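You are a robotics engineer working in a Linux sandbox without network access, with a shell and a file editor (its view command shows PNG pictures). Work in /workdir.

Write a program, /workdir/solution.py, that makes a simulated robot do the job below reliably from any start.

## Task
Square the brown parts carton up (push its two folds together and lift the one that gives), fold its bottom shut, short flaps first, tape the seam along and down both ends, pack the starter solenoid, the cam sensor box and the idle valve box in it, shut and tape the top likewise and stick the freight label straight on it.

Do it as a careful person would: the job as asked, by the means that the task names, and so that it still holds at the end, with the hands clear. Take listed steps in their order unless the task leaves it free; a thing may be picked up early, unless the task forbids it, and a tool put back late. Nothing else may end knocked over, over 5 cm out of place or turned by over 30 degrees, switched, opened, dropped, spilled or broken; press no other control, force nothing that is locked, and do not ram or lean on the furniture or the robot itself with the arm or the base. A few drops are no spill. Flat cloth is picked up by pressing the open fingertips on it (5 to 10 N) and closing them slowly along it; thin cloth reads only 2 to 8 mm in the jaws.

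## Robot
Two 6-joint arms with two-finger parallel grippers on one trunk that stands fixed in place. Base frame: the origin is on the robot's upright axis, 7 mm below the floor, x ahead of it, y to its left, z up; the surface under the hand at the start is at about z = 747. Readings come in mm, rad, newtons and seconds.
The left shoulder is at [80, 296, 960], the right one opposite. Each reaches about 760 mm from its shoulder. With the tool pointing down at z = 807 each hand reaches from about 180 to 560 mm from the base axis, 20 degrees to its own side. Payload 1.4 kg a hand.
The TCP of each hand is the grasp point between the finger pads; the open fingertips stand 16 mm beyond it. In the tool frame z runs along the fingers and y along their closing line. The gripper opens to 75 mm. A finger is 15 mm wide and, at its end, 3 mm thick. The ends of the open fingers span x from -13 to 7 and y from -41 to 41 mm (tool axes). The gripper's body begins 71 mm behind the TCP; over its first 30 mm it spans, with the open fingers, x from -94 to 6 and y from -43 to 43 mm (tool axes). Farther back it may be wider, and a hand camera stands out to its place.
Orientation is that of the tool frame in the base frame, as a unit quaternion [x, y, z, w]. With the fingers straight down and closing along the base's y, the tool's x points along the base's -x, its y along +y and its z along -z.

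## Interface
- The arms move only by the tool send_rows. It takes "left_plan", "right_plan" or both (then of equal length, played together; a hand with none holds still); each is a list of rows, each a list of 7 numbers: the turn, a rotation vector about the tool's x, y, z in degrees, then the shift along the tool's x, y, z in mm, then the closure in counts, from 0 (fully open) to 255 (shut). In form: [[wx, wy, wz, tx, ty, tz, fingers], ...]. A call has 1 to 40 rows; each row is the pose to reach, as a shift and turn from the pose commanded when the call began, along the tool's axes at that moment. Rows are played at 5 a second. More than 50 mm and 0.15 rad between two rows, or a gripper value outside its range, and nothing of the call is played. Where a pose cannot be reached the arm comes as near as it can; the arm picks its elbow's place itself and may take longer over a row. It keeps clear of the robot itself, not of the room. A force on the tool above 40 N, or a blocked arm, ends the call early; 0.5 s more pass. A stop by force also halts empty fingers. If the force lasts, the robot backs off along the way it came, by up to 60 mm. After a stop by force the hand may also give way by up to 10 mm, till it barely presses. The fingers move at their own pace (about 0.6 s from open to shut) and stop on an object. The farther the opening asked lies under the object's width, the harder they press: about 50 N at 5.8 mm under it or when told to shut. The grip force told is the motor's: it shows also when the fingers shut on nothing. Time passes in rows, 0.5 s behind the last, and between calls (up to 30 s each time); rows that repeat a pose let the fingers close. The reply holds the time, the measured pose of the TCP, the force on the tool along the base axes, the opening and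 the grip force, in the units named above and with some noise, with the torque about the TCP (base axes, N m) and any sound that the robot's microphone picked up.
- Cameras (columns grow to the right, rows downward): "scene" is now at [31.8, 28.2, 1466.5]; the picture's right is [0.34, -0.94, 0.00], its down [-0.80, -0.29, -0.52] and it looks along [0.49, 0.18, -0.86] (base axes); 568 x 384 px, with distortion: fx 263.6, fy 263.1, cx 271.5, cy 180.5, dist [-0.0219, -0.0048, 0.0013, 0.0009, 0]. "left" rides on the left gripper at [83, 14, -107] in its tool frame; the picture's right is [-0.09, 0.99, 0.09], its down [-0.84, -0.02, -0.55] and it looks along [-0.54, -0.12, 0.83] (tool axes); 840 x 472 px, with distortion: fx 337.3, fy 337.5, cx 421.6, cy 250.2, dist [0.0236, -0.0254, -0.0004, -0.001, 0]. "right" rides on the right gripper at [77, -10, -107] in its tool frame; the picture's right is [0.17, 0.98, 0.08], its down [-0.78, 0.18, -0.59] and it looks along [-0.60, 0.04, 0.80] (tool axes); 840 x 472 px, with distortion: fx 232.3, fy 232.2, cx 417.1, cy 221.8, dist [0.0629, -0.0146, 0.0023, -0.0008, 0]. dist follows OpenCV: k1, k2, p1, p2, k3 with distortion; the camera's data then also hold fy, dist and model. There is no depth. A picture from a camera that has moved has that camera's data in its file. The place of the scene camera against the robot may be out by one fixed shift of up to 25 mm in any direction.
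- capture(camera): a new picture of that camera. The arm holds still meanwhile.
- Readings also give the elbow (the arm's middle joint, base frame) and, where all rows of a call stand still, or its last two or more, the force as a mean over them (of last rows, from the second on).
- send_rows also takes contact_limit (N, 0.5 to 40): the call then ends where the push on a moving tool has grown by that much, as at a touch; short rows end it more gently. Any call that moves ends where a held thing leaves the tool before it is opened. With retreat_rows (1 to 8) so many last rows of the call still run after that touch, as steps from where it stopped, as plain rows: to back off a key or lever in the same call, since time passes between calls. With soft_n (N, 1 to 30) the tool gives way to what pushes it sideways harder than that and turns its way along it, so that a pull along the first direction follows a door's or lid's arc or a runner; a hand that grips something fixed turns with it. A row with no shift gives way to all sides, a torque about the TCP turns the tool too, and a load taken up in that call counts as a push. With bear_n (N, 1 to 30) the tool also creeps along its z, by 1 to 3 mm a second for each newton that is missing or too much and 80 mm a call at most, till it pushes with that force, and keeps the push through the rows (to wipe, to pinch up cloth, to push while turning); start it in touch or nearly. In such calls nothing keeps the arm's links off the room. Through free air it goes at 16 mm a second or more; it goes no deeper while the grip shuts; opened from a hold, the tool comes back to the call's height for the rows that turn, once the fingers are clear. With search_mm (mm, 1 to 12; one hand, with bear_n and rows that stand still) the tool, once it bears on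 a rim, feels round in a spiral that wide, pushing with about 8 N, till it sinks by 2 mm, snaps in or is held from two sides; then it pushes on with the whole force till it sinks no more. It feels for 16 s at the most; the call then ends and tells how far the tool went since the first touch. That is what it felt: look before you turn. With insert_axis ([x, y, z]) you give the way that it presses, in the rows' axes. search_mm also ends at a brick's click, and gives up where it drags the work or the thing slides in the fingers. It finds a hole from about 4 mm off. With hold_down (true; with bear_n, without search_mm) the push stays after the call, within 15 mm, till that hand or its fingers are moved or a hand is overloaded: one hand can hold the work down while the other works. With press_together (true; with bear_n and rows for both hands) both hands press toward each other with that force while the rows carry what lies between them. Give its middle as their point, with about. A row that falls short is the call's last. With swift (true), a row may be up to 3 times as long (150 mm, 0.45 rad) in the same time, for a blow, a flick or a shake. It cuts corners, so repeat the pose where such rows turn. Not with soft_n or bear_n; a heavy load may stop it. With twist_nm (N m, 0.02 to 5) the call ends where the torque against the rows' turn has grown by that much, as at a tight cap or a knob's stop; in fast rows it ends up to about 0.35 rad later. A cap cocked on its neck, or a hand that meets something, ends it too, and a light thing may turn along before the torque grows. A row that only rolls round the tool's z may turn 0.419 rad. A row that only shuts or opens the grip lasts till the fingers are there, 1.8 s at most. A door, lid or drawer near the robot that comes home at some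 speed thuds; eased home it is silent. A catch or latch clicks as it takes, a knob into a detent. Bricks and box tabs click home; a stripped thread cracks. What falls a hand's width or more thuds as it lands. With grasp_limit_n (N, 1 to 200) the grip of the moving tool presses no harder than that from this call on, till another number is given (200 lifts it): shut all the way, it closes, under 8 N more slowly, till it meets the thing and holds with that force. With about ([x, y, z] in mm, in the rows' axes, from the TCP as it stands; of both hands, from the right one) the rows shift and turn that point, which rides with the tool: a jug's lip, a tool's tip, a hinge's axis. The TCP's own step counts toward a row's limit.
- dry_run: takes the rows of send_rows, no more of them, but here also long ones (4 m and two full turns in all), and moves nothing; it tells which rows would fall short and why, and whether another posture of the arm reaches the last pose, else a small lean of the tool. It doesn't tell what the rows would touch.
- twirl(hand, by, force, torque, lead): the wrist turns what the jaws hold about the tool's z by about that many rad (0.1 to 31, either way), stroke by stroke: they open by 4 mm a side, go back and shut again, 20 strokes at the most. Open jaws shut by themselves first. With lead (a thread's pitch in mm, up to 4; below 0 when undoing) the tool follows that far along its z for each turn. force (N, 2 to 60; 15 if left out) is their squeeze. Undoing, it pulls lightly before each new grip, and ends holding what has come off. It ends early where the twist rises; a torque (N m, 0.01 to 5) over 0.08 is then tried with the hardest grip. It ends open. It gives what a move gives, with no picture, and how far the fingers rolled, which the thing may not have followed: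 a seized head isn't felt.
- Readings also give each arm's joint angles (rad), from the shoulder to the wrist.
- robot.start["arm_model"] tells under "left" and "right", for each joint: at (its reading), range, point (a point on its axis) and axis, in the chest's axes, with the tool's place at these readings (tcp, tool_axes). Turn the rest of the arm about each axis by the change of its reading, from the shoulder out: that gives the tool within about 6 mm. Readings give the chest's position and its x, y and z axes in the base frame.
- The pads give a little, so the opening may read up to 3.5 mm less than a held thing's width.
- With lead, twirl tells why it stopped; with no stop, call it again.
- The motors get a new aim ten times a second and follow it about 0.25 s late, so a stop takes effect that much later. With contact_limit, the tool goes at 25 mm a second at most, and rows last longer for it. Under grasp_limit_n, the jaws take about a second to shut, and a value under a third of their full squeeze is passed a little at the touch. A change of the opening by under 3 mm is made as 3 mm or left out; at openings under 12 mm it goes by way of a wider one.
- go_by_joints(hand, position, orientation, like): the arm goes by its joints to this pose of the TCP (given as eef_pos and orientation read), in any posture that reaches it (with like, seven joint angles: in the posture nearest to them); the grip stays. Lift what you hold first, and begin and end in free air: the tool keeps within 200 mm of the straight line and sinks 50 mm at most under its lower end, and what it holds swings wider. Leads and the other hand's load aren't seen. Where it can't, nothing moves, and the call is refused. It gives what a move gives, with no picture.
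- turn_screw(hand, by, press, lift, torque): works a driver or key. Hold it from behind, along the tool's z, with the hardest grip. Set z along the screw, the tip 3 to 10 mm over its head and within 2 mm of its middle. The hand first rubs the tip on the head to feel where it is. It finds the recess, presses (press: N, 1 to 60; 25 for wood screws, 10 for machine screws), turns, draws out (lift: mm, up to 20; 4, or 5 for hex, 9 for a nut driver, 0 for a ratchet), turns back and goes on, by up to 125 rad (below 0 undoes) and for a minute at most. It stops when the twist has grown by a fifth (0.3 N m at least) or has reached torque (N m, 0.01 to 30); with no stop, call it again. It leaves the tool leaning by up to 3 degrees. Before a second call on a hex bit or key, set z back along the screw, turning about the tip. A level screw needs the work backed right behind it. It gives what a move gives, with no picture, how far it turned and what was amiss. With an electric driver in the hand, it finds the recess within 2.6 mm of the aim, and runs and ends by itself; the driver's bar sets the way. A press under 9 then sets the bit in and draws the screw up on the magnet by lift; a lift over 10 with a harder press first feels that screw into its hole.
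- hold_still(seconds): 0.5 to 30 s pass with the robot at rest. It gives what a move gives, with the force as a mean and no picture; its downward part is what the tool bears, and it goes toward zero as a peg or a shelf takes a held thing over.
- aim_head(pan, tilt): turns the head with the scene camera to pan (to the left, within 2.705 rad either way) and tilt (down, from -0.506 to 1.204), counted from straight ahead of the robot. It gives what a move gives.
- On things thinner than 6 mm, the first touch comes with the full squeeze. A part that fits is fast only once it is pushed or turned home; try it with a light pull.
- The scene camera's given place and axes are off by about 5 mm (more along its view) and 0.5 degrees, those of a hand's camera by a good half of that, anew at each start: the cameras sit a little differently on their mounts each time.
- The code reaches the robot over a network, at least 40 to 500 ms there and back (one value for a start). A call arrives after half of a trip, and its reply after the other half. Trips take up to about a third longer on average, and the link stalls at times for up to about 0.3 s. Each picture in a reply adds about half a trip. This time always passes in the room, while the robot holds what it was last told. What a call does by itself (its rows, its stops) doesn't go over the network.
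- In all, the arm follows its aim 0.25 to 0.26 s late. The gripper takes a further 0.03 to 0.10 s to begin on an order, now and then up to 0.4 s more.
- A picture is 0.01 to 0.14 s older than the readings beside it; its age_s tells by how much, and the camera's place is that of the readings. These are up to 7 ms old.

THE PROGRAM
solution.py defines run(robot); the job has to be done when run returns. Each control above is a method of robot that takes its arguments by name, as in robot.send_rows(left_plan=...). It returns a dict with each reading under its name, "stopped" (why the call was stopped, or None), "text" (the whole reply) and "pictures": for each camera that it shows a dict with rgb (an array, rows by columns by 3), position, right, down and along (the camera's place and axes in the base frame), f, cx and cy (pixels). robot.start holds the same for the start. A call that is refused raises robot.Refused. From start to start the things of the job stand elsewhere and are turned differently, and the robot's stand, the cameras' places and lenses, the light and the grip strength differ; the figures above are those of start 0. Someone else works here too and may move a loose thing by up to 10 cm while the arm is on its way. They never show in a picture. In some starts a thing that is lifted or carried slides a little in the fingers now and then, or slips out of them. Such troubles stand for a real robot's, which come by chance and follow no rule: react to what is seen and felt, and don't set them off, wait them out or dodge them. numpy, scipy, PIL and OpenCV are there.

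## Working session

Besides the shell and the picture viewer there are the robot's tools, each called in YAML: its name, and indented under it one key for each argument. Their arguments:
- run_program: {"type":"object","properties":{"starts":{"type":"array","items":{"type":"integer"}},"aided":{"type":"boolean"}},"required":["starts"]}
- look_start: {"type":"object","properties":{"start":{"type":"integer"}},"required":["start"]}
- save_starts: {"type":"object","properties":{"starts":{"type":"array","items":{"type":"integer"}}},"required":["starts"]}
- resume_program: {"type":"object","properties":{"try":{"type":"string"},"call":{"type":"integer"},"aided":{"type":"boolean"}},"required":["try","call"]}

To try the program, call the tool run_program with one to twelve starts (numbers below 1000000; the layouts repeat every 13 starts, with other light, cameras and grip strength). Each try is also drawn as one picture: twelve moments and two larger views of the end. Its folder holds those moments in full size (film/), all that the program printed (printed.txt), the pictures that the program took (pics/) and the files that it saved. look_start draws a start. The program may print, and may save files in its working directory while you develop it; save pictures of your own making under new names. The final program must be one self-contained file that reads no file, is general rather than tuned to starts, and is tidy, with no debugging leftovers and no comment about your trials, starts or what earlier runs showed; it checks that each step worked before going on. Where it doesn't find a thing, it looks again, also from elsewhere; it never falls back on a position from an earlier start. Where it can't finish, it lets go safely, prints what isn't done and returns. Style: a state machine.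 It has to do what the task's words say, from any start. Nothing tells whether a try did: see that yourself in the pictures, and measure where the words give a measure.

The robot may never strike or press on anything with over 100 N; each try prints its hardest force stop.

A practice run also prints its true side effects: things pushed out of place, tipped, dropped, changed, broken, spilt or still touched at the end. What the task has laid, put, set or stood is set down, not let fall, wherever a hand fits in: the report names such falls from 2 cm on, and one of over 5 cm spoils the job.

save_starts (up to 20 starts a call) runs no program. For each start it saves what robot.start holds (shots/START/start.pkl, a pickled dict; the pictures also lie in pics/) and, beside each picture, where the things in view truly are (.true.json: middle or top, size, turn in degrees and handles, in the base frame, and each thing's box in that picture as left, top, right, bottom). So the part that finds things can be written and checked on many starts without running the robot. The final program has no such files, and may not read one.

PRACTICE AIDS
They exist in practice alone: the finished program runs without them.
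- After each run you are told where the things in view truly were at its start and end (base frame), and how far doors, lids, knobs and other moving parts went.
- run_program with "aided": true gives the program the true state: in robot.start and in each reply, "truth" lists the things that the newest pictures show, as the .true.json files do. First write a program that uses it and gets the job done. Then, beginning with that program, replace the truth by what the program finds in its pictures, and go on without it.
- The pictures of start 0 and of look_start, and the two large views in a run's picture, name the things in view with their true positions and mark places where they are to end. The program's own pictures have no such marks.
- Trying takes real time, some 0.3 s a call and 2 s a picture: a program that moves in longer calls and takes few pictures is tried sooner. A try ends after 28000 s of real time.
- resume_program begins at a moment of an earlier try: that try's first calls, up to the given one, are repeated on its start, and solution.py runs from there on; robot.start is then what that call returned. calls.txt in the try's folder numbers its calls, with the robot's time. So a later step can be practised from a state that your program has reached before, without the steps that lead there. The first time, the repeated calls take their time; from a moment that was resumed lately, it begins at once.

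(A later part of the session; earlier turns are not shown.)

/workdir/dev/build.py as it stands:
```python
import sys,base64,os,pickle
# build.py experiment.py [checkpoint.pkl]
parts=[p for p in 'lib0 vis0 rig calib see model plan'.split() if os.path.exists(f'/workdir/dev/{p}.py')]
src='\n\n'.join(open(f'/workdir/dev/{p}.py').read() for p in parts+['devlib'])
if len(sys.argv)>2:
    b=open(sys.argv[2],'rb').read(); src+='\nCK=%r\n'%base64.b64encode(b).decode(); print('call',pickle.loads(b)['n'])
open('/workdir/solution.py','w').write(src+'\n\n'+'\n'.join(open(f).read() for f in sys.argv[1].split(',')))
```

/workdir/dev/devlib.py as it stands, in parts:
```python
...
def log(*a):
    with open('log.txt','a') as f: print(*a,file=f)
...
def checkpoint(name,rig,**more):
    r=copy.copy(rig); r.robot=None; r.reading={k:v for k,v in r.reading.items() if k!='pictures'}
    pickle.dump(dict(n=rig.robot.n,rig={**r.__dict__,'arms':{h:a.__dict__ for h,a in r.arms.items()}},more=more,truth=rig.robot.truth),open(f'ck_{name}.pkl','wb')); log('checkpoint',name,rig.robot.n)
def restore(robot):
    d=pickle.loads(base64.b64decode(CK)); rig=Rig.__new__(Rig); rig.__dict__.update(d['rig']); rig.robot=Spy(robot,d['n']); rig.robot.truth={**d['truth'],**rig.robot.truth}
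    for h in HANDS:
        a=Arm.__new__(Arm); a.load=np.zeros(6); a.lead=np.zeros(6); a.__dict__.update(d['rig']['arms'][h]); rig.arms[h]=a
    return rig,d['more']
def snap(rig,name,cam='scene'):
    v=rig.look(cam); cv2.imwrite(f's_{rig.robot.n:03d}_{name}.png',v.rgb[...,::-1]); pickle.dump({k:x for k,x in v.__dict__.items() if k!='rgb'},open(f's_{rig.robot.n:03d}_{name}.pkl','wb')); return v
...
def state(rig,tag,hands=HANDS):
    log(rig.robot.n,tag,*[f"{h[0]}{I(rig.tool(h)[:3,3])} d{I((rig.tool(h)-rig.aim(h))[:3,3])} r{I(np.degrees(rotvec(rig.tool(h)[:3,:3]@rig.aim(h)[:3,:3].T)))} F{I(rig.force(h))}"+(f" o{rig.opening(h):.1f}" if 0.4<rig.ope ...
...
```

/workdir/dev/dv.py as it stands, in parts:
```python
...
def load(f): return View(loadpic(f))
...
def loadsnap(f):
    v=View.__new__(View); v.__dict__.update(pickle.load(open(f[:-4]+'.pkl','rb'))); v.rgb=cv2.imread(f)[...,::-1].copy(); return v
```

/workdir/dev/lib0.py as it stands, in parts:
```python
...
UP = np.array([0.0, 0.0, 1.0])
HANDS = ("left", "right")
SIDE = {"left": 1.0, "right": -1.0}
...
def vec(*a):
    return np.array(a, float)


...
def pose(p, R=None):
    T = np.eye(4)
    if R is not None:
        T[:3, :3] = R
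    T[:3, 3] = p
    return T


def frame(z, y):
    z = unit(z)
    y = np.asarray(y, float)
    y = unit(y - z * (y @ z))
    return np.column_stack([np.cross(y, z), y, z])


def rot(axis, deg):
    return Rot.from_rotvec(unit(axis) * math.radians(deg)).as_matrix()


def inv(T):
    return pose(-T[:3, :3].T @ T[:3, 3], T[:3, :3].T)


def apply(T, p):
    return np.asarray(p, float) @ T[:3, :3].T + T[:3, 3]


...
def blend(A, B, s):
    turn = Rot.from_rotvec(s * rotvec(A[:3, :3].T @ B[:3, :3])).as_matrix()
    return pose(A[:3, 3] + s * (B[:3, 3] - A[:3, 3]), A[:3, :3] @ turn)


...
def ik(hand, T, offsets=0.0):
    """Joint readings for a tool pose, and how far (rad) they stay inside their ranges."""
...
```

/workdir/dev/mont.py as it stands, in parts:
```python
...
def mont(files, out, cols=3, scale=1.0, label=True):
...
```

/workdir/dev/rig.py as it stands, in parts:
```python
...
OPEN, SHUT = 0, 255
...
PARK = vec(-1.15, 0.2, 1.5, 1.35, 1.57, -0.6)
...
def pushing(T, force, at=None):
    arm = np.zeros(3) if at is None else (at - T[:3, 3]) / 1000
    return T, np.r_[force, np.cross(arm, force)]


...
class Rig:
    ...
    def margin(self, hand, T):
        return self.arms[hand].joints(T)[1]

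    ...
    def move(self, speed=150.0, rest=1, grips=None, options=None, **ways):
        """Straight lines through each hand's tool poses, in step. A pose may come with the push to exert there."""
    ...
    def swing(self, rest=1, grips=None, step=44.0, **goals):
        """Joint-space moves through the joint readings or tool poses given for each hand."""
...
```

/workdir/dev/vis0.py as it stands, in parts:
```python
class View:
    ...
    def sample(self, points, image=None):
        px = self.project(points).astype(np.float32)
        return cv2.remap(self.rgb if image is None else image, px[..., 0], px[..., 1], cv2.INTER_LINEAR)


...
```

resume_program:
  try: "runs/013_start8"
  call: 64
  aided: true

```text
start 8: the program ran to its end; ended at 142 s after 6 calls; force stops 0; side effects: none; picture: runs/015_start8/film.png
truly, at the start (base frame, mm): brown parts carton middle [378.0, -123.0, 734.0], turned -96.0 degrees; starter solenoid middle [320.0, 281.0, 756.0], turned 68.0 degrees; brown parts carton inside top [334.0, -118.0, 816.0], turned -96.0 degrees; cam sensor box middle [309.0, 148.0, 752.0], turned 46.0 degrees; idle valve box middle [412.0, 137.0, 757.0], turned 110.0 degrees; freight label middle [549.0, 137.0, 808.0], turned -69.0 degrees; brown parts carton left wall middle [382.0, -88.0, 741.0], turned to 2.0 degrees (shut 90.0, open 0.0); brown parts carton front bottom flap middle [287.0, -113.0, 734.0], turned to 0.0 degrees (shut 90.0, open 0.0); brown parts carton left bottom flap middle [295.0, -79.0, 741.0], turned to 0.0 degrees (shut 90.0, open 0.0); brown parts carton back wall middle [362.0, -282.0, 744.0], turned to 178.0 degrees (shut 90.0, open 0.0); brown parts carton front top flap middle [469.0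, -132.0, 734.0], turned to 0.0 degrees (shut 90.0, open 0.0); brown parts carton left top flap middle [469.0, -97.0, 741.0], turned to 0.0 degrees (shut 90.0, open 0.0); brown parts carton back bottom flap middle [271.0, -272.0, 744.0], turned to 0.0 degrees (shut 90.0, open 0.0); brown parts carton back top flap middle [453.0, -291.0, 744.0], turned to 0.0 degrees (shut 90.0, open 0.0); label feeder middle [574.0, 146.0, 770.0], turned -69.0 degrees; red tape gun middle [470.0, -464.0, 761.0], turned -20.0 degrees
truly, at the end (base frame, mm): brown parts carton middle [381.0, -123.0, 734.0], turned -96.0 degrees; starter solenoid middle [320.0, 281.0, 756.0], turned 68.0 degrees; cam sensor box middle [309.0, 148.0, 752.0], turned 46.0 degrees; idle valve box middle [412.0, 138.0, 757.0], turned 109.0 degrees; freight label middle [549.0, 137.0, 808.0], turned -69.0 degrees; brown parts carton back wall middle [380.0, -134.0, 898.0], turned to 94.0 degrees (shut 90.0, open 0.0); brown parts carton right wall middle [368.0, -245.0, 816.0], turned to 86.0 degrees (shut 90.0, open 0.0); brown parts carton back bottom flap middle [289.0, -125.0, 898.0], turned to 0.0 degrees (shut 90.0, open 0.0); brown parts carton back top flap middle [471.0, -144.0, 898.0], turned to 0.0 degrees (shut 90.0, open 0.0); brown parts carton right bottom flap middle [281.0, -236.0, 816.0], turned to -0.0 degrees (shut 90.0, open 0.0); brown parts carton right top flap middle [455.0, -254.0, 816.0], turned to -0.0 degrees (shut 90.0, open 0.0); brown parts carton front bottom flap middle [290.0, -114.0, 734.0], turned to 0.0 degrees (shut 90.0, open 0.0); brown parts carton left wall middle [392.0, -13.0, 816.0], turned to 86.0 degrees (shut 90.0, open 0.0); brown parts carton front top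 flap middle [472.0, -133.0, 734.0], turned to 0.0 degrees (shut 90.0, open 0.0); brown parts carton left bottom flap middle [305.0, -4.0, 816.0], turned to 0.0 degrees (shut 90.0, open 0.0); brown parts carton left top flap middle [479.0, -23.0, 816.0], turned to 1.3 degrees (shut 90.0, open 0.0)
truly, parts that move: brown parts carton left wall turns from 90 (shut) to 0 (open) degrees: 2 at the start, 2 to 135 on the way, 86 at the end; brown parts carton front bottom flap turns from 90 (shut) to 0 (open) degrees: 0 at the start, 0 to 0 on the way, 0 at the end; brown parts carton left bottom flap turns from 90 (shut) to 0 (open) degrees: 0 at the start, 0 to 0 on the way, 0 at the end; brown parts carton back wall turns from 90 (shut) to 0 (open) degrees: 178 at the start, 45 to 178 on the way, 94 at the end; brown parts carton front top flap turns from 90 (shut) to 0 (open) degrees: 0 at the start, 0 to 0 on the way, 0 at the end; brown parts carton left top flap turns from 90 (shut) to 0 (open) degrees: 0 at the start, 0 to 1.3 on the way, 1.3 at the end; brown parts carton back bottom flap turns from 90 (shut) to 0 (open) degrees: 0 at the start, 0 to 0 on the way, 0 at the end; brown parts carton back top flap turns from 90 (shut) to 0 (open) degrees: 0 at the start, 0 to 0 on the way, 0 at the end
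```

```bash
cd /workdir && ./last 2 0.9; cat > /tmp/a.py <<'EOF'
for f in ('lib0','vis0','dv'): exec(open(f'/workdir/dev/{f}.py').read())
ims=[]
for k,f in enumerate(sorted(glob.glob('runs/015_start8/s_*.png'))):
    v=loadsnap(f); G=np.load(f'runs/015_start8/tool{k}.npy'); print(apply(inv(G),v.T[:3,3]))
    s=.6;X,Z=np.meshgrid(np.arange(-140,140,s),np.arange(-300,30,s)); g=np.dstack([X,0*X,Z]) if k==0 else np.dstack([0*X-(44 if k==1 else 44),X,Z])
    im=v.sample(apply(G,g))[...,::-1].copy(); im=(255*(im/255.)**.6).astype(np.uint8)
    for x in range(-140,140,20):
        for z in range(-300,30,20): cv2.circle(im,(int((x+140)/s),int((z+300)/s)),1 if x%100 or z%100 else 3,(0,0,255),-1)
    ims.append(im)
mont(ims,'/tmp/m.jpg',3)
EOF
python3 /tmp/a.py
```

```text
/workdir/runs/015_start8
[-18.15 302.91 -88.03]
[300.11  17.38 -91.86]
[-301.51  -14.76  -88.21]cat: /workdir/runs/015_start8/log.txt: No such file or directory
```

View /tmp/m.jpg

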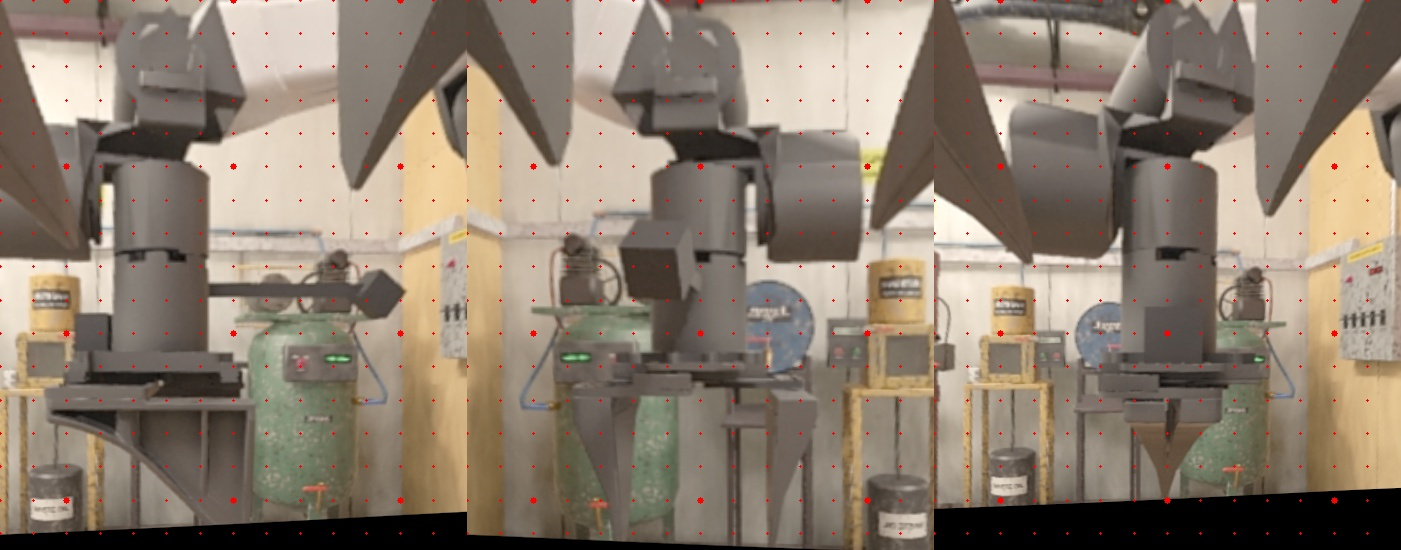

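```bash
cd /workdir && cat > /tmp/lay.py <<'EOF'
for f in ('lib0','vis0','dv'): exec(open(f'/workdir/dev/{f}.py').read())
ims=[]
for s in range(13):
    th={}
    for f in glob.glob(f'/workdir/shots/{s}/pics/*.true.json'):
        for t in json.load(open(f))['things']: th[t['name']]=t
    im=np.full((250,400,3),255,np.uint8); px=lambda p:(int((500-p[1])/3.1),int((800-p[0])/3.1))
    def rect(c,sz,yaw,col,off=(0,0)):
        T=pose(c,rot(UP,yaw)); cv2.polylines(im,[np.array([px(apply(T,[off[0]+a*sz[0]/2,off[1]+b*sz[1]/2,0])) for a,b in ((1,1),(1,-1),(-1,-1),(-1,1))])],True,col,1)
    for x in range(100,800,100):
        for y in range(-700,500,100): cv2.circle(im,px((x,y)),2 if y==0 or (x==400) else 1,(150,150,150),-1)
    for k,t in th.items():
        if k=='brown parts carton': rect(t['centre'],(390,263),t['yaw'],(0,100,160),(80,0)); rect(t['centre'],(230,101),t['yaw'],(0,100,160))
        elif 'size' in t and 'centre' in t: rect(t['centre'],t['size'],t['yaw'],(0,0,255) if 'gun' in k else (0,0,0) if 'label' in k else (255,0,0))
    for y in (300,-300): cv2.circle(im,px((60,y)),8,(0,0,0),-1)
    cv2.putText(im,str(s),(5,20),0,.7,(0,0,0),2); im[-1]=0; im[:,-1]=0; ims.append(im)
    c=th['brown parts carton']; print(s,c['centre'],c['yaw'])
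mont(ims,'/tmp/m.jpg',4)
EOF
python3 /tmp/lay.py
```

```text
Traceback (most recent call last):
  File "/tmp/lay.py", line 17, in <module>
    c=th['brown parts carton']; print(s,c['centre'],c['yaw'])
      ~~^^^^^^^^^^^^^^^^^^^^^^
KeyError: 'brown parts carton'
```

View /tmp/m.jpg

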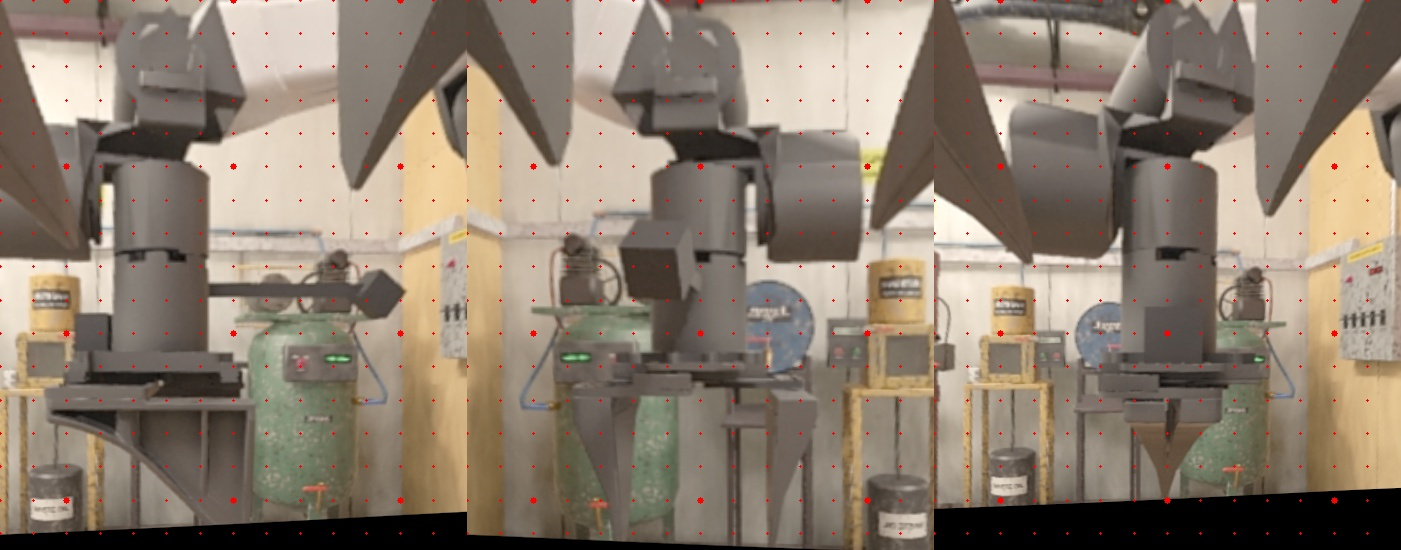

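```bash
cd /workdir && rm -f /tmp/m.jpg; python3 - <<'EOF'
s=open('/tmp/lay.py').read()
s=s.replace("    im=np.full(","""    if 'brown parts carton' not in th:
        for k,(a,b) in {'left wall':(-35,0),'left top flap':(-35,87),'left bottom flap':(-35,-87),'front top flap':(0,91),'front bottom flap':(0,-91),'back top flap':(160,91),'back bottom flap':(160,-91),'back wall':(160,0)}.items():
            t=th.get('brown parts carton '+k)
            if t:
                ax=vec(*t['axis']); yaw=math.degrees(math.atan2(ax[1],ax[0]))+(90 if 'wall' in k else 0); yaw=yaw%180-180
                th['brown parts carton']=dict(centre=list(np.round(vec(*t['centre'])-rot(UP,yaw)@vec(a,b,0))),yaw=round(yaw)); break
    LAY[s]={k:t for k,t in th.items() if 'moves' not in t}
    im=np.full(""").replace("ims=[]","ims=[];LAY={}").replace("print(s,c['centre'],c['yaw'])","print(s,vec(*c['centre']),c['yaw'],end=';')")+"pickle.dump(LAY,open('/workdir/dev/lay.pkl','wb'))\n"
open('/tmp/lay.py','w').write(s)
EOF
python3 /tmp/lay.py
```

```text
0 [471. -12. 755.] -106;1 [ 507. -181.  746.] -121;2 [ 365. -111.  748.] -109.0;3 [473. -12. 749.] -85.0;4 [ 457. -135.  747.] -73.0;5 [ 498. -122.  741.] -95;6 [ 500. -105.  753.] -112;7 [ 504. -144.  750.] -112.0;8 [ 378. -123.  734.] -96.0;9 [ 380. -138.  751.] -95.0;10 [407.  10. 745.] -108.0;11 [ 411. -131.  740.] -90.0;12 [414. -91. 748.] -92.0;
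```

View /tmp/m.jpg

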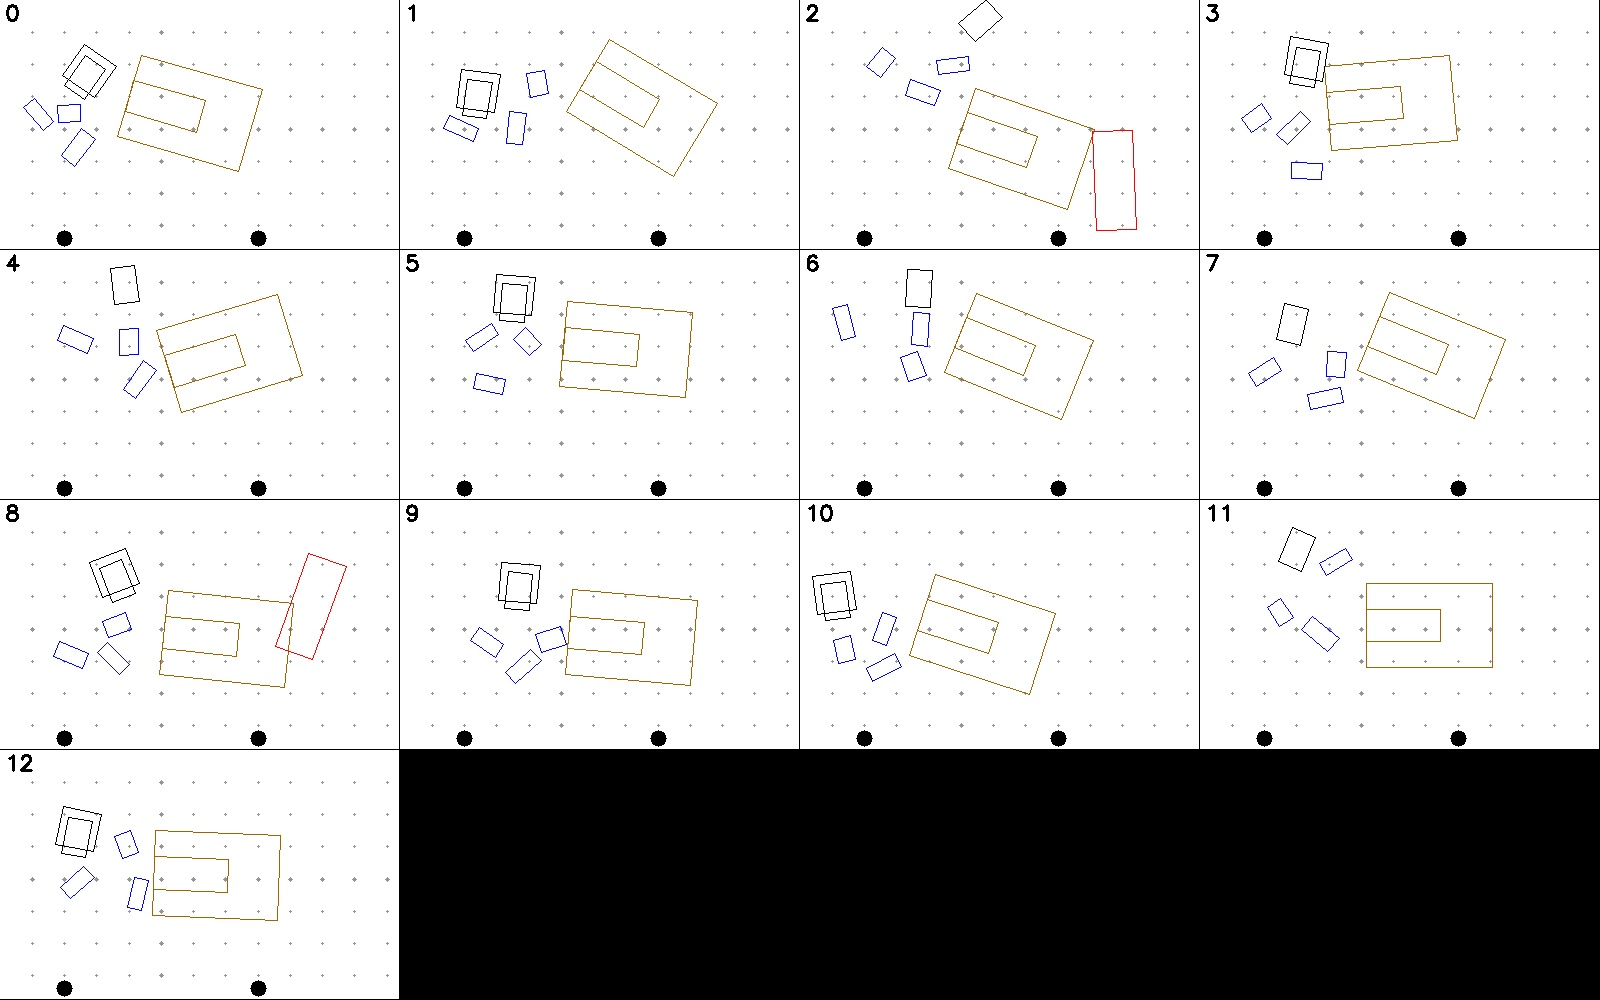

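```bash
cd /workdir && cat > /tmp/g.py <<'EOF'
for f in ('lib0','vis0','dv'): exec(open(f'/workdir/dev/{f}.py').read())
def gun_pose(p,t,lean):   # lean of the handle from vertical toward travel
    a=-(UP*math.cos(math.radians(lean))+t*math.sin(math.radians(lean))); z=np.cross(UP,t)
    return pose(p,np.column_stack([a,np.cross(z,a),z]))
def grasp(b,flip=1): return pose([-195,35,0],frame([math.sin(math.radians(b)),0,-math.cos(math.radians(b))],[0,flip,0]))
for flip,b in ((1,55),(1,40),(1,20),(-1,0),(-1,30)):
 print('flip',flip,'beta',b); print(' '*16,*['%4d'%a for a in range(0,360,15)])
 for H in (104,184):
  for c in ((360,-110),(420,-110),(480,-110)):
    row=[]
    for az in range(0,360,15):
        t=rot(UP,az)@vec(1,0,0); C=vec(*c,745+H)
        keys=[(-128,-50,20),(-120,10,30),(0,12,40),(120,10,50),(128,-50,50),(128,-50,20)]
        row.append(min(ik('right',gun_pose(C+a*t+h*UP,t,l)@grasp(b,flip))[1] for a,h,l in keys))
    print(H,c,'',*['%4d'%round(math.degrees(m)) if m>-.15 else '   .' for m in row])
EOF
python3 /tmp/g.py
```

```text
flip 1 beta 55
                    0   15   30   45   60   75   90  105  120  135  150  165  180  195  210  225  240  255  270  285  300  315  330  345
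104 (360, -110)     .    .    .    .    .    .    .    .    .    .    .    .    .    .    .    .    .    .    .    .    .    .    .    .
104 (420, -110)     .    .    .    .    .    .    .    .    .    .    .    .    .   12    3    .    .    .    .    .    .    .    .    .
104 (480, -110)     .    .    .    .    .    .    .    .    .    .    .    .    4   -4    .    .    .    .    .    .    .    .    .    .
184 (360, -110)     .    .    .    .    .    .    .    .    .    .    .    .    .    .    .    .    .    .    .    .    .    .    .    .
184 (420, -110)     .    .    .    .    .    .    .    .    .    .    .    .    .    4    .    .    .    .    .    .    .    .    .    .
184 (480, -110)     .    .    .    .    .    .    .    .    .    .    .    .   -2    .    .    .    .    .    .    .    .    .    .    .
flip 1 beta 40
                    0   15   30   45   60   75   90  105  120  135  150  165  180  195  210  225  240  255  270  285  300  315  330  345
104 (360, -110)     .    .    .    .    .    .    .    .    .    .    .    .    .    .    .    .    .    .    .    .    .    .    .    .
104 (420, -110)     .    .    .    .    .    .    .    .    .    .    .    .   -5   15    .    .    .    .    .    .    .    .    .    .
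104 (480, -110)     .    .    .    .    .    .    .    .    .    .    .    .   -1    .    .    .    .    .    .    .    .    .    .    .
184 (360, -110)     .    .    .    .    .    .    .    .    .    .    .    .    .    .    .    .    .    .    .    .    .    .    .    .
184 (420, -110)     .    .    .    .    .    .    .    .    .    .    .    .    5   -1    .    .    .    .    .    .    .    .    .    .
184 (480, -110)     .    .    .    .    .    .    .    .    .    .    .    .    3    .    .    .    .    .    .    .    .    .    .    .
flip 1 beta 20
                    0   15   30   45   60   75   90  105  120  135  150  165  180  195  210  225  240  255  270  285  300  315  330  345
104 (360, -110)     .    .    .    .    .    .    .    .    .    .    .    .    .    .    .    .    .    .    .    .    .    .    .    .
104 (420, -110)     .    .    .    .    .    .    .    .    .    .    .    .    .    1    .    .    .    .    .    .    .    .    .    .
104 (480, -110)     .    .    .    .    .    .    .    .    .    .    .    .   -1    .    .    .    .    .    .    .    .    .    .    .
184 (360, -110)     .    .    .    .    .    .    .    .    .    .    .    .    .    .    .    .    .    .    .    .    .    .    .    .
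184 (420, -110)     .    .    .    .    .    .    .    .    .    .    .    .    7    .    .    .    .    .    .    .    .    .    .    .
184 (480, -110)     .    .    .    .    .    .    .    .    .    .    .    .    8    .    .    .    .    .    .    .    .    .    .    .
flip -1 beta 0
                    0   15   30   45   60   75   90  105  120  135  150  165  180  195  210  225  240  255  270  285  300  315  330  345
104 (360, -110)     .    .    .    .    .    6    6    6   10    8    0    .    .    .    .    .    .    .    .    .    .    .    .    .
104 (420, -110)     .    .    .    .    .   11   15   16   18    8    0    .    .    .    .    .    .    .    .    .    .    .    .    .
104 (480, -110)     .    .    .    .    .   -3   26   26   20   10    1   -7    .    .    .    .    .    .    .    .    .    .    .    .
184 (360, -110)     .    .    .    .    .    6   14   21   24   25   13    3    .    .    .    .    .    .    .    .    .    .    .    .
184 (420, -110)     .    .    .    .    .    4   20   28   33   28   13    4    1    .    .    .    .    .    .    .    .    .    .    .
184 (480, -110)     .    .    .    .    .    .   25   36   38   32   15    6    1    .    .    .    .    .    .    .    .    .    .    .
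flip -1 beta 30
                    0   15   30   45   60   75   90  105  120  135  150  165  180  195  210  225  240  255  270  285  300  315  330  345
104 (360, -110)     .    .    .    .    .    .    .    1   19   22   27   14    6    .    .    .    .    .    .    .    .    .    .    .
104 (420, -110)     .    .    .    .    .    .    .    7   23   29   28    9    2    .    .    .    .    .    .    .    .    .    .    .
104 (480, -110)     .    .    .    .    .    .    .    5   28   37   28    9    2    .    .    .    .    .    .    .    .    .    .    .
184 (360, -110)     .    .    .    .    .    .    .    .   19   22   27   30   23    .    .    .    .    .    .    .    .    .    .    .
184 (420, -110)     .    .    .    .    .    .    .    .   23   29   38   25   15    .    .    .    .    .    .    .    .    .    .    .
184 (480, -110)     .    .    .    .    .    .    .    .   28   37   40   25    1    .    .    .    .    .    .    .    .    .    .    .
```

```bash
cd /workdir && cat > /tmp/g.py <<'EOF'
for f in ('lib0','vis0','dv'): exec(open(f'/workdir/dev/{f}.py').read())
def clamp(hand,psi,gam,flip,c=(0,0)):
    # frame: x=u (to the right), y=away, z=up ; psi: pitch of the lean direction (0 = from above, -90 = from the robot)
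    n=vec(SIDE[hand],0,0); f=rot([1,0,0],-psi)@vec(0,0,-1); e=np.cross(n,f)
    R=frame(n*math.cos(math.radians(gam))+f*math.sin(math.radians(gam)),flip*e)
    return pose(vec(0,*c)-117*n-R@vec(-3,0,16),R)
for flip in (1,-1):
 print('flip',flip,'tool x',clamp('left',0,0,flip)[:3,0],clamp('right',0,0,flip)[:3,0])
 for gam in (10,25,40):
  for c,yaw in (((400,-110),-90),((400,-110),-105),((450,-50),-90),((380,0),-90)):
   for h in (90,150):
    s=''
    for hand in HANDS:
        for psi in range(-180,181,10):
            m=ik(hand,pose([*c,745+h],rot(UP,yaw))@clamp(hand,psi,gam,flip))[1]
            s+='#' if m>.12 else '+' if m>0 else '|' if psi%90==0 else '.'
        s+='  '
    print(gam,'%-12s%5d%4d'%(c,yaw,h),s)
EOF
python3 /tmp/g.py
```

```text
flip 1 tool x [ 0.  0. -1.] [ 0.  0. -1.]
10 (400, -110)   -90  90 |........|...+###########+++........|  |........|........|........|........|  
10 (400, -110)   -90 150 |........|.+#############+++........|  |........|........|........|........|  
10 (400, -110)  -105  90 |........|+###########.....|........|  |........|.+++++++#####+...|........|  
10 (400, -110)  -105 150 |........+############.....|........|  |........|.+++++++####+....|........|  
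10 (450, -50)    -90  90 |........|.+##########++++.|........|  |........|+.......|+.......|........|  
10 (450, -50)    -90 150 |........|+###########++++.|........|  |........|+.......|+.......|........|  
10 (380, 0)      -90  90 |........|..+##########+...|........|  |........|..+##########+...|........|  
10 (380, 0)      -90 150 |........|.############+...|........|  |........|.############+...|........|  
25 (400, -110)   -90  90 |........|..+############..|........|  |........|+.......+++......|........|  
25 (400, -110)   -90 150 |........|.##############..|........|  |........|+.......++.......|........|  
25 (400, -110)  -105  90 |........|.##########+.....|........|  |........|...+#########+...|........|  
25 (400, -110)  -105 150 |........|###########......|........|  |........|..+#########+....|........|  
25 (450, -50)    -90  90 |........|..###########....|........|  |........|.##########......|........|  
25 (450, -50)    -90 150 |........|.###########+....|........|  |........|+#########+......|........|  
25 (380, 0)      -90  90 |........|..+##########+...|........|  |........|..+##########+...|........|  
25 (380, 0)      -90 150 |........|.+##########+....|........|  |........|.+##########+....|........|  
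40 (400, -110)   -90  90 |........|..###########....|........|  |........|.+#########......|........|  
40 (400, -110)   -90 150 |........|.############....|........|  |........|.#########+......|........|  
40 (400, -110)  -105  90 |........|.##########......|........|  |........|...+#########....|........|  
40 (400, -110)  -105 150 |........|+#########.......|........|  |........|...+########+....|........|  
40 (450, -50)    -90  90 |........|.+##########.....|........|  |........|.+#########......|........|  
40 (450, -50)    -90 150 |........|.##########+.....|........|  |........|.#########+......|........|  
40 (380, 0)      -90  90 |........|..+##########....|........|  |........|..+##########....|........|  
40 (380, 0)      -90 150 |........|.+##########.....|........|  |........|.+##########.....|........|  
flip -1 tool x [ 0. -0.  1.] [ 0. -0.  1.]
10 (400, -110)   -90  90 |........|.+++....|.......+|........|  |........|...++++++........|........|  
10 (400, -110)   -90 150 |........++##+....|.......+|........|  |........|........|........|........|  
10 (400, -110)  -105  90 |........##############....|........|  |........|++++++#########+.|........|  
10 (400, -110)  -105 150 |.......+#############+....|........|  |........|++++++#######++..|........|  
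10 (450, -50)    -90  90 |........+#####++.|........|........|  |........++++++#####++.....|........|  
10 (450, -50)    -90 150 |.......+######++.|........|........|  |........++++++####++......|........|  
10 (380, 0)      -90  90 |........|.##############+.|........|  |........|.##############+.|........|  
10 (380, 0)      -90 150 |........|##############+..|........|  |........|##############+..|........|  
25 (400, -110)   -90  90 |........|..##++..|........|........|  |........|+##########+.....|........|  
25 (400, -110)   -90 150 |........|+###++..|........|........|  |........|+#########+......|........|  
25 (400, -110)  -105  90 |........|############.....|........|  |........|.+############+..|........|  
25 (400, -110)  -105 150 |........+###########+.....|........|  |........|.############+...|........|  
25 (450, -50)    -90  90 |........|+#############...|........|  |........|############.....|........|  
25 (450, -50)    -90 150 |........|#############+...|........|  |........|###########......|........|  
25 (380, 0)      -90  90 |........|.+############+..|........|  |........|.+############+..|........|  
25 (380, 0)      -90 150 |........|.############+...|........|  |........|.############+...|........|  
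40 (400, -110)   -90  90 |........|..##+++.|...++...|........|  |........|.##########+.....|........|  
40 (400, -110)   -90 150 |........|.###+++.|...++...|........|  |........|##########+......|........|  
40 (400, -110)  -105  90 |........|+##########+.....|........|  |........|..+###########...|........|  
40 (400, -110)  -105 150 |........|###########......|........|  |........|.+###########....|........|  
40 (450, -50)    -90  90 |........|.###########+....|........|  |........|.##########+.....|........|  
40 (450, -50)    -90 150 |........|+###########.....|........|  |........|###########......|........|  
40 (380, 0)      -90  90 |........|..###########+...|........|  |........|..###########+...|........|  
40 (380, 0)      -90 150 |........|.###########+....|........|  |........|.###########+....|........|  
```

```bash
cd /workdir && cat > dev/model.py <<'EOF'
def sind(deg):
    return math.sin(math.radians(deg))


def cosd(deg):
    return math.cos(math.radians(deg))


FINGER_BALLS = np.array([[-1, 2, 11, 5], [-4, 3, 0, 7], [-14, 3, -4, 6], [0, 5, -16, 7], [-16, 5, -18, 8],
                         [-30, 5, -20, 7], [-2, 8, -35, 9], [-25, 8, -37, 10], [-48, 8, -39, 9], [-5, 12, -54, 12],
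                         [-35, 12, -55, 12], [-62, 12, -56, 12], [-88, 12, -59, 10]], float)
BODY_BALLS = np.array([[x, y, -76, 17] for x in (-10, -44, -78) for y in (-35, 0, 35)]
                      + [[-44, 0, z, 30] for z in (-105, -140, -175)]
                      + [[x, 0, -126, 8] for x in (0, 20, 40, 60)] + [[86, 0, -122, 24]], float)


def hand_balls(width):
    """Balls (x, y, z, radius in the tool's axes) that fill out a hand opened to `width`."""
    finger = FINGER_BALLS + [0, width / 2, 0, 0]
    return np.vstack([finger, finger * [1, -1, 1, 1], BODY_BALLS])


def moved(T, balls):
    return np.column_stack([apply(T, balls[:, :3]), balls[:, 3]])
EOF
cat > dev/e8.py <<'EOF'
def clamp(hand,psi,gam,flip,c=(0,0)):
    n=vec(SIDE[hand],0,0); f=rot([1,0,0],-psi)@vec(0,0,-1); e=np.cross(n,f)
    R=frame(n*cosd(gam)+f*sind(gam),flip*e)
    return pose(vec(0,*c)-117*n-R@vec(-3,0,16),R)
def plan_clamp(rig,hand,path):
    best=(-9,)
    for psi in range(-180,180,5):
        for gam in (10,20,30,40):
            for flip in (1,-1):
                if flip==-1 and gam>30: continue
                G=clamp(hand,psi,gam,flip); m=9
                for K in path:
                    m=min(m,rig.margin(hand,K@G))
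                    if m<best[0]: break
                    b=moved(K@G,hand_balls(75)); b=b[np.abs(apply(inv(K),b[:,:3])[:,0])>140]; m=min(m,((b[:,2]-b[:,3]).min()-rig.table-20)/200)
                if m>best[0]: best=(m,G,(psi,gam,flip))
    log(hand,round(best[0],2),best[2]); return best[1]
def carry(rig,path,F=6):
    G={h:plan_clamp(rig,h,path) for h in HANDS}
    at=lambda h,K,out=0,up=0: pose(up*UP-out*SIDE[h]*K[:3,0])@K@G[h]
    rig.swing(grips=dict(left=OPEN,right=OPEN),**{h:at(h,path[0],40,70) for h in HANDS})
    rig.move(**{h:[at(h,path[0],20),at(h,path[0],8)] for h in HANDS},rest=2); state(rig,'near')
    sq=lambda h,K:pushing(at(h,K),F*SIDE[h]*K[:3,0],apply(at(h,K),[-3,0,16]))
    rig.move(speed=60,**{h:[at(h,path[0]),sq(h,path[0])] for h in HANDS},rest=2); snap(rig,'sq'); state(rig,'sq')
    for K in path[1:]:
        rig.move(speed=120,**{h:sq(h,K) for h in HANDS},rest=1); state(rig,'c')
    snap(rig,'dn')
    rig.move(speed=60,**{h:[at(h,path[-1]),at(h,path[-1],30)] for h in HANDS},rest=2); state(rig,'off',[])
def main(robot):
    rig,M=restore(robot)
    A=pose([391,-130,rig.table+82],rot(UP,-95.5)); B=pose([410,-90,rig.table+131],rot(UP,-100))
    path=[A]+[pose([0,0,h-82-49*s])@blend(A,B,s)@pose([0,0,0],rot([1,0,0],-a)) for s,a,h in ((0,0,110),(.4,25,150),(.8,50,170),(1,75,165),(1,90,145),(1,90,131))]
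    carry(rig,path)
    rig.swing(left=PARK,right=PARK); snap(rig,'up'); state(rig,'up',[]); checkpoint('up',rig)
EOF
python3 dev/build.py dev/e8.py runs/013_start8/ck_sq.pkl
```

```text
call 64
```

resume_program:
  try: "runs/013_start8"
  call: 64
  aided: true

```text
start 8: the program ran to its end; ended at 125 s after 0 calls; force stops 0; side effects: none; picture: runs/016_start8/film.png
truly, at the start (base frame, mm): brown parts carton middle [378.0, -123.0, 734.0], turned -96.0 degrees; starter solenoid middle [320.0, 281.0, 756.0], turned 68.0 degrees; brown parts carton inside top [334.0, -118.0, 816.0], turned -96.0 degrees; cam sensor box middle [309.0, 148.0, 752.0], turned 46.0 degrees; idle valve box middle [412.0, 137.0, 757.0], turned 110.0 degrees; freight label middle [549.0, 137.0, 808.0], turned -69.0 degrees; brown parts carton left wall middle [382.0, -88.0, 741.0], turned to 2.0 degrees (shut 90.0, open 0.0); brown parts carton front bottom flap middle [287.0, -113.0, 734.0], turned to 0.0 degrees (shut 90.0, open 0.0); brown parts carton left bottom flap middle [295.0, -79.0, 741.0], turned to 0.0 degrees (shut 90.0, open 0.0); brown parts carton back wall middle [362.0, -282.0, 744.0], turned to 178.0 degrees (shut 90.0, open 0.0); brown parts carton front top flap middle [469.0, -132.0, 734.0], turned to 0.0 degrees (shut 90.0, open 0.0); brown parts carton left top flap middle [469.0, -97.0, 741.0], turned to 0.0 degrees (shut 90.0, open 0.0); brown parts carton back bottom flap middle [271.0, -272.0, 744.0], turned to 0.0 degrees (shut 90.0, open 0.0); brown parts carton back top flap middle [453.0, -291.0, 744.0], turned to 0.0 degrees (shut 90.0, open 0.0); label feeder middle [574.0, 146.0, 770.0], turned -69.0 degrees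; red tape gun middle [470.0, -464.0, 761.0], turned -20.0 degrees
truly, at the end (base frame, mm): brown parts carton middle [381.0, -123.0, 734.0], turned -96.0 degrees; starter solenoid middle [320.0, 281.0, 756.0], turned 68.0 degrees; cam sensor box middle [309.0, 148.0, 752.0], turned 46.0 degrees; idle valve box middle [412.0, 138.0, 757.0], turned 109.0 degrees; freight label middle [549.0, 137.0, 808.0], turned -69.0 degrees; brown parts carton right bottom flap middle [281.0, -236.0, 816.0], turned to -0.0 degrees (shut 90.0, open 0.0); red tape gun middle [470.0, -464.0, 761.0], turned -20.0 degrees
truly, parts that move: brown parts carton left wall turns from 90 (shut) to 0 (open) degrees: 2 at the start, 2 to 135 on the way, 86 at the end; brown parts carton front bottom flap turns from 90 (shut) to 0 (open) degrees: 0 at the start, 0 to 0 on the way, 0 at the end; brown parts carton left bottom flap turns from 90 (shut) to 0 (open) degrees: 0 at the start, 0 to 0 on the way, 0 at the end; brown parts carton back wall turns from 90 (shut) to 0 (open) degrees: 178 at the start, 45 to 178 on the way, 94 at the end; brown parts carton front top flap turns from 90 (shut) to 0 (open) degrees: 0 at the start, 0 to 0 on the way, 0 at the end; brown parts carton left top flap turns from 90 (shut) to 0 (open) degrees: 0 at the start, 0 to 0 on the way, 0 at the end; brown parts carton back bottom flap turns from 90 (shut) to 0 (open) degrees: 0 at the start, 0 to 0 on the way, 0 at the end; brown parts carton back top flap turns from 90 (shut) to 0 (open) degrees: 0 at the start, 0 to 0 on the way, 0 at the end
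```

```bash
cd /workdir && ./last 3 0.9
```

```text
/workdir/runs/016_start8
left 0.1 (-60, 20, 1)
right 0.12 (-60, 30, 1)
swing:raise Failed(f"a pose is out of the {hand} hand's reach") < carry:rig.swing(grips=dict(left=OPEN,right=OPEN),**{h:at(h,path[0],40,70) fo < main:carry(rig,path) Failed("a pose is out of the right hand's reach")
```

View /tmp/m.jpg

```text
The path /tmp/m.jpg does not exist. Please provide a valid path.
```

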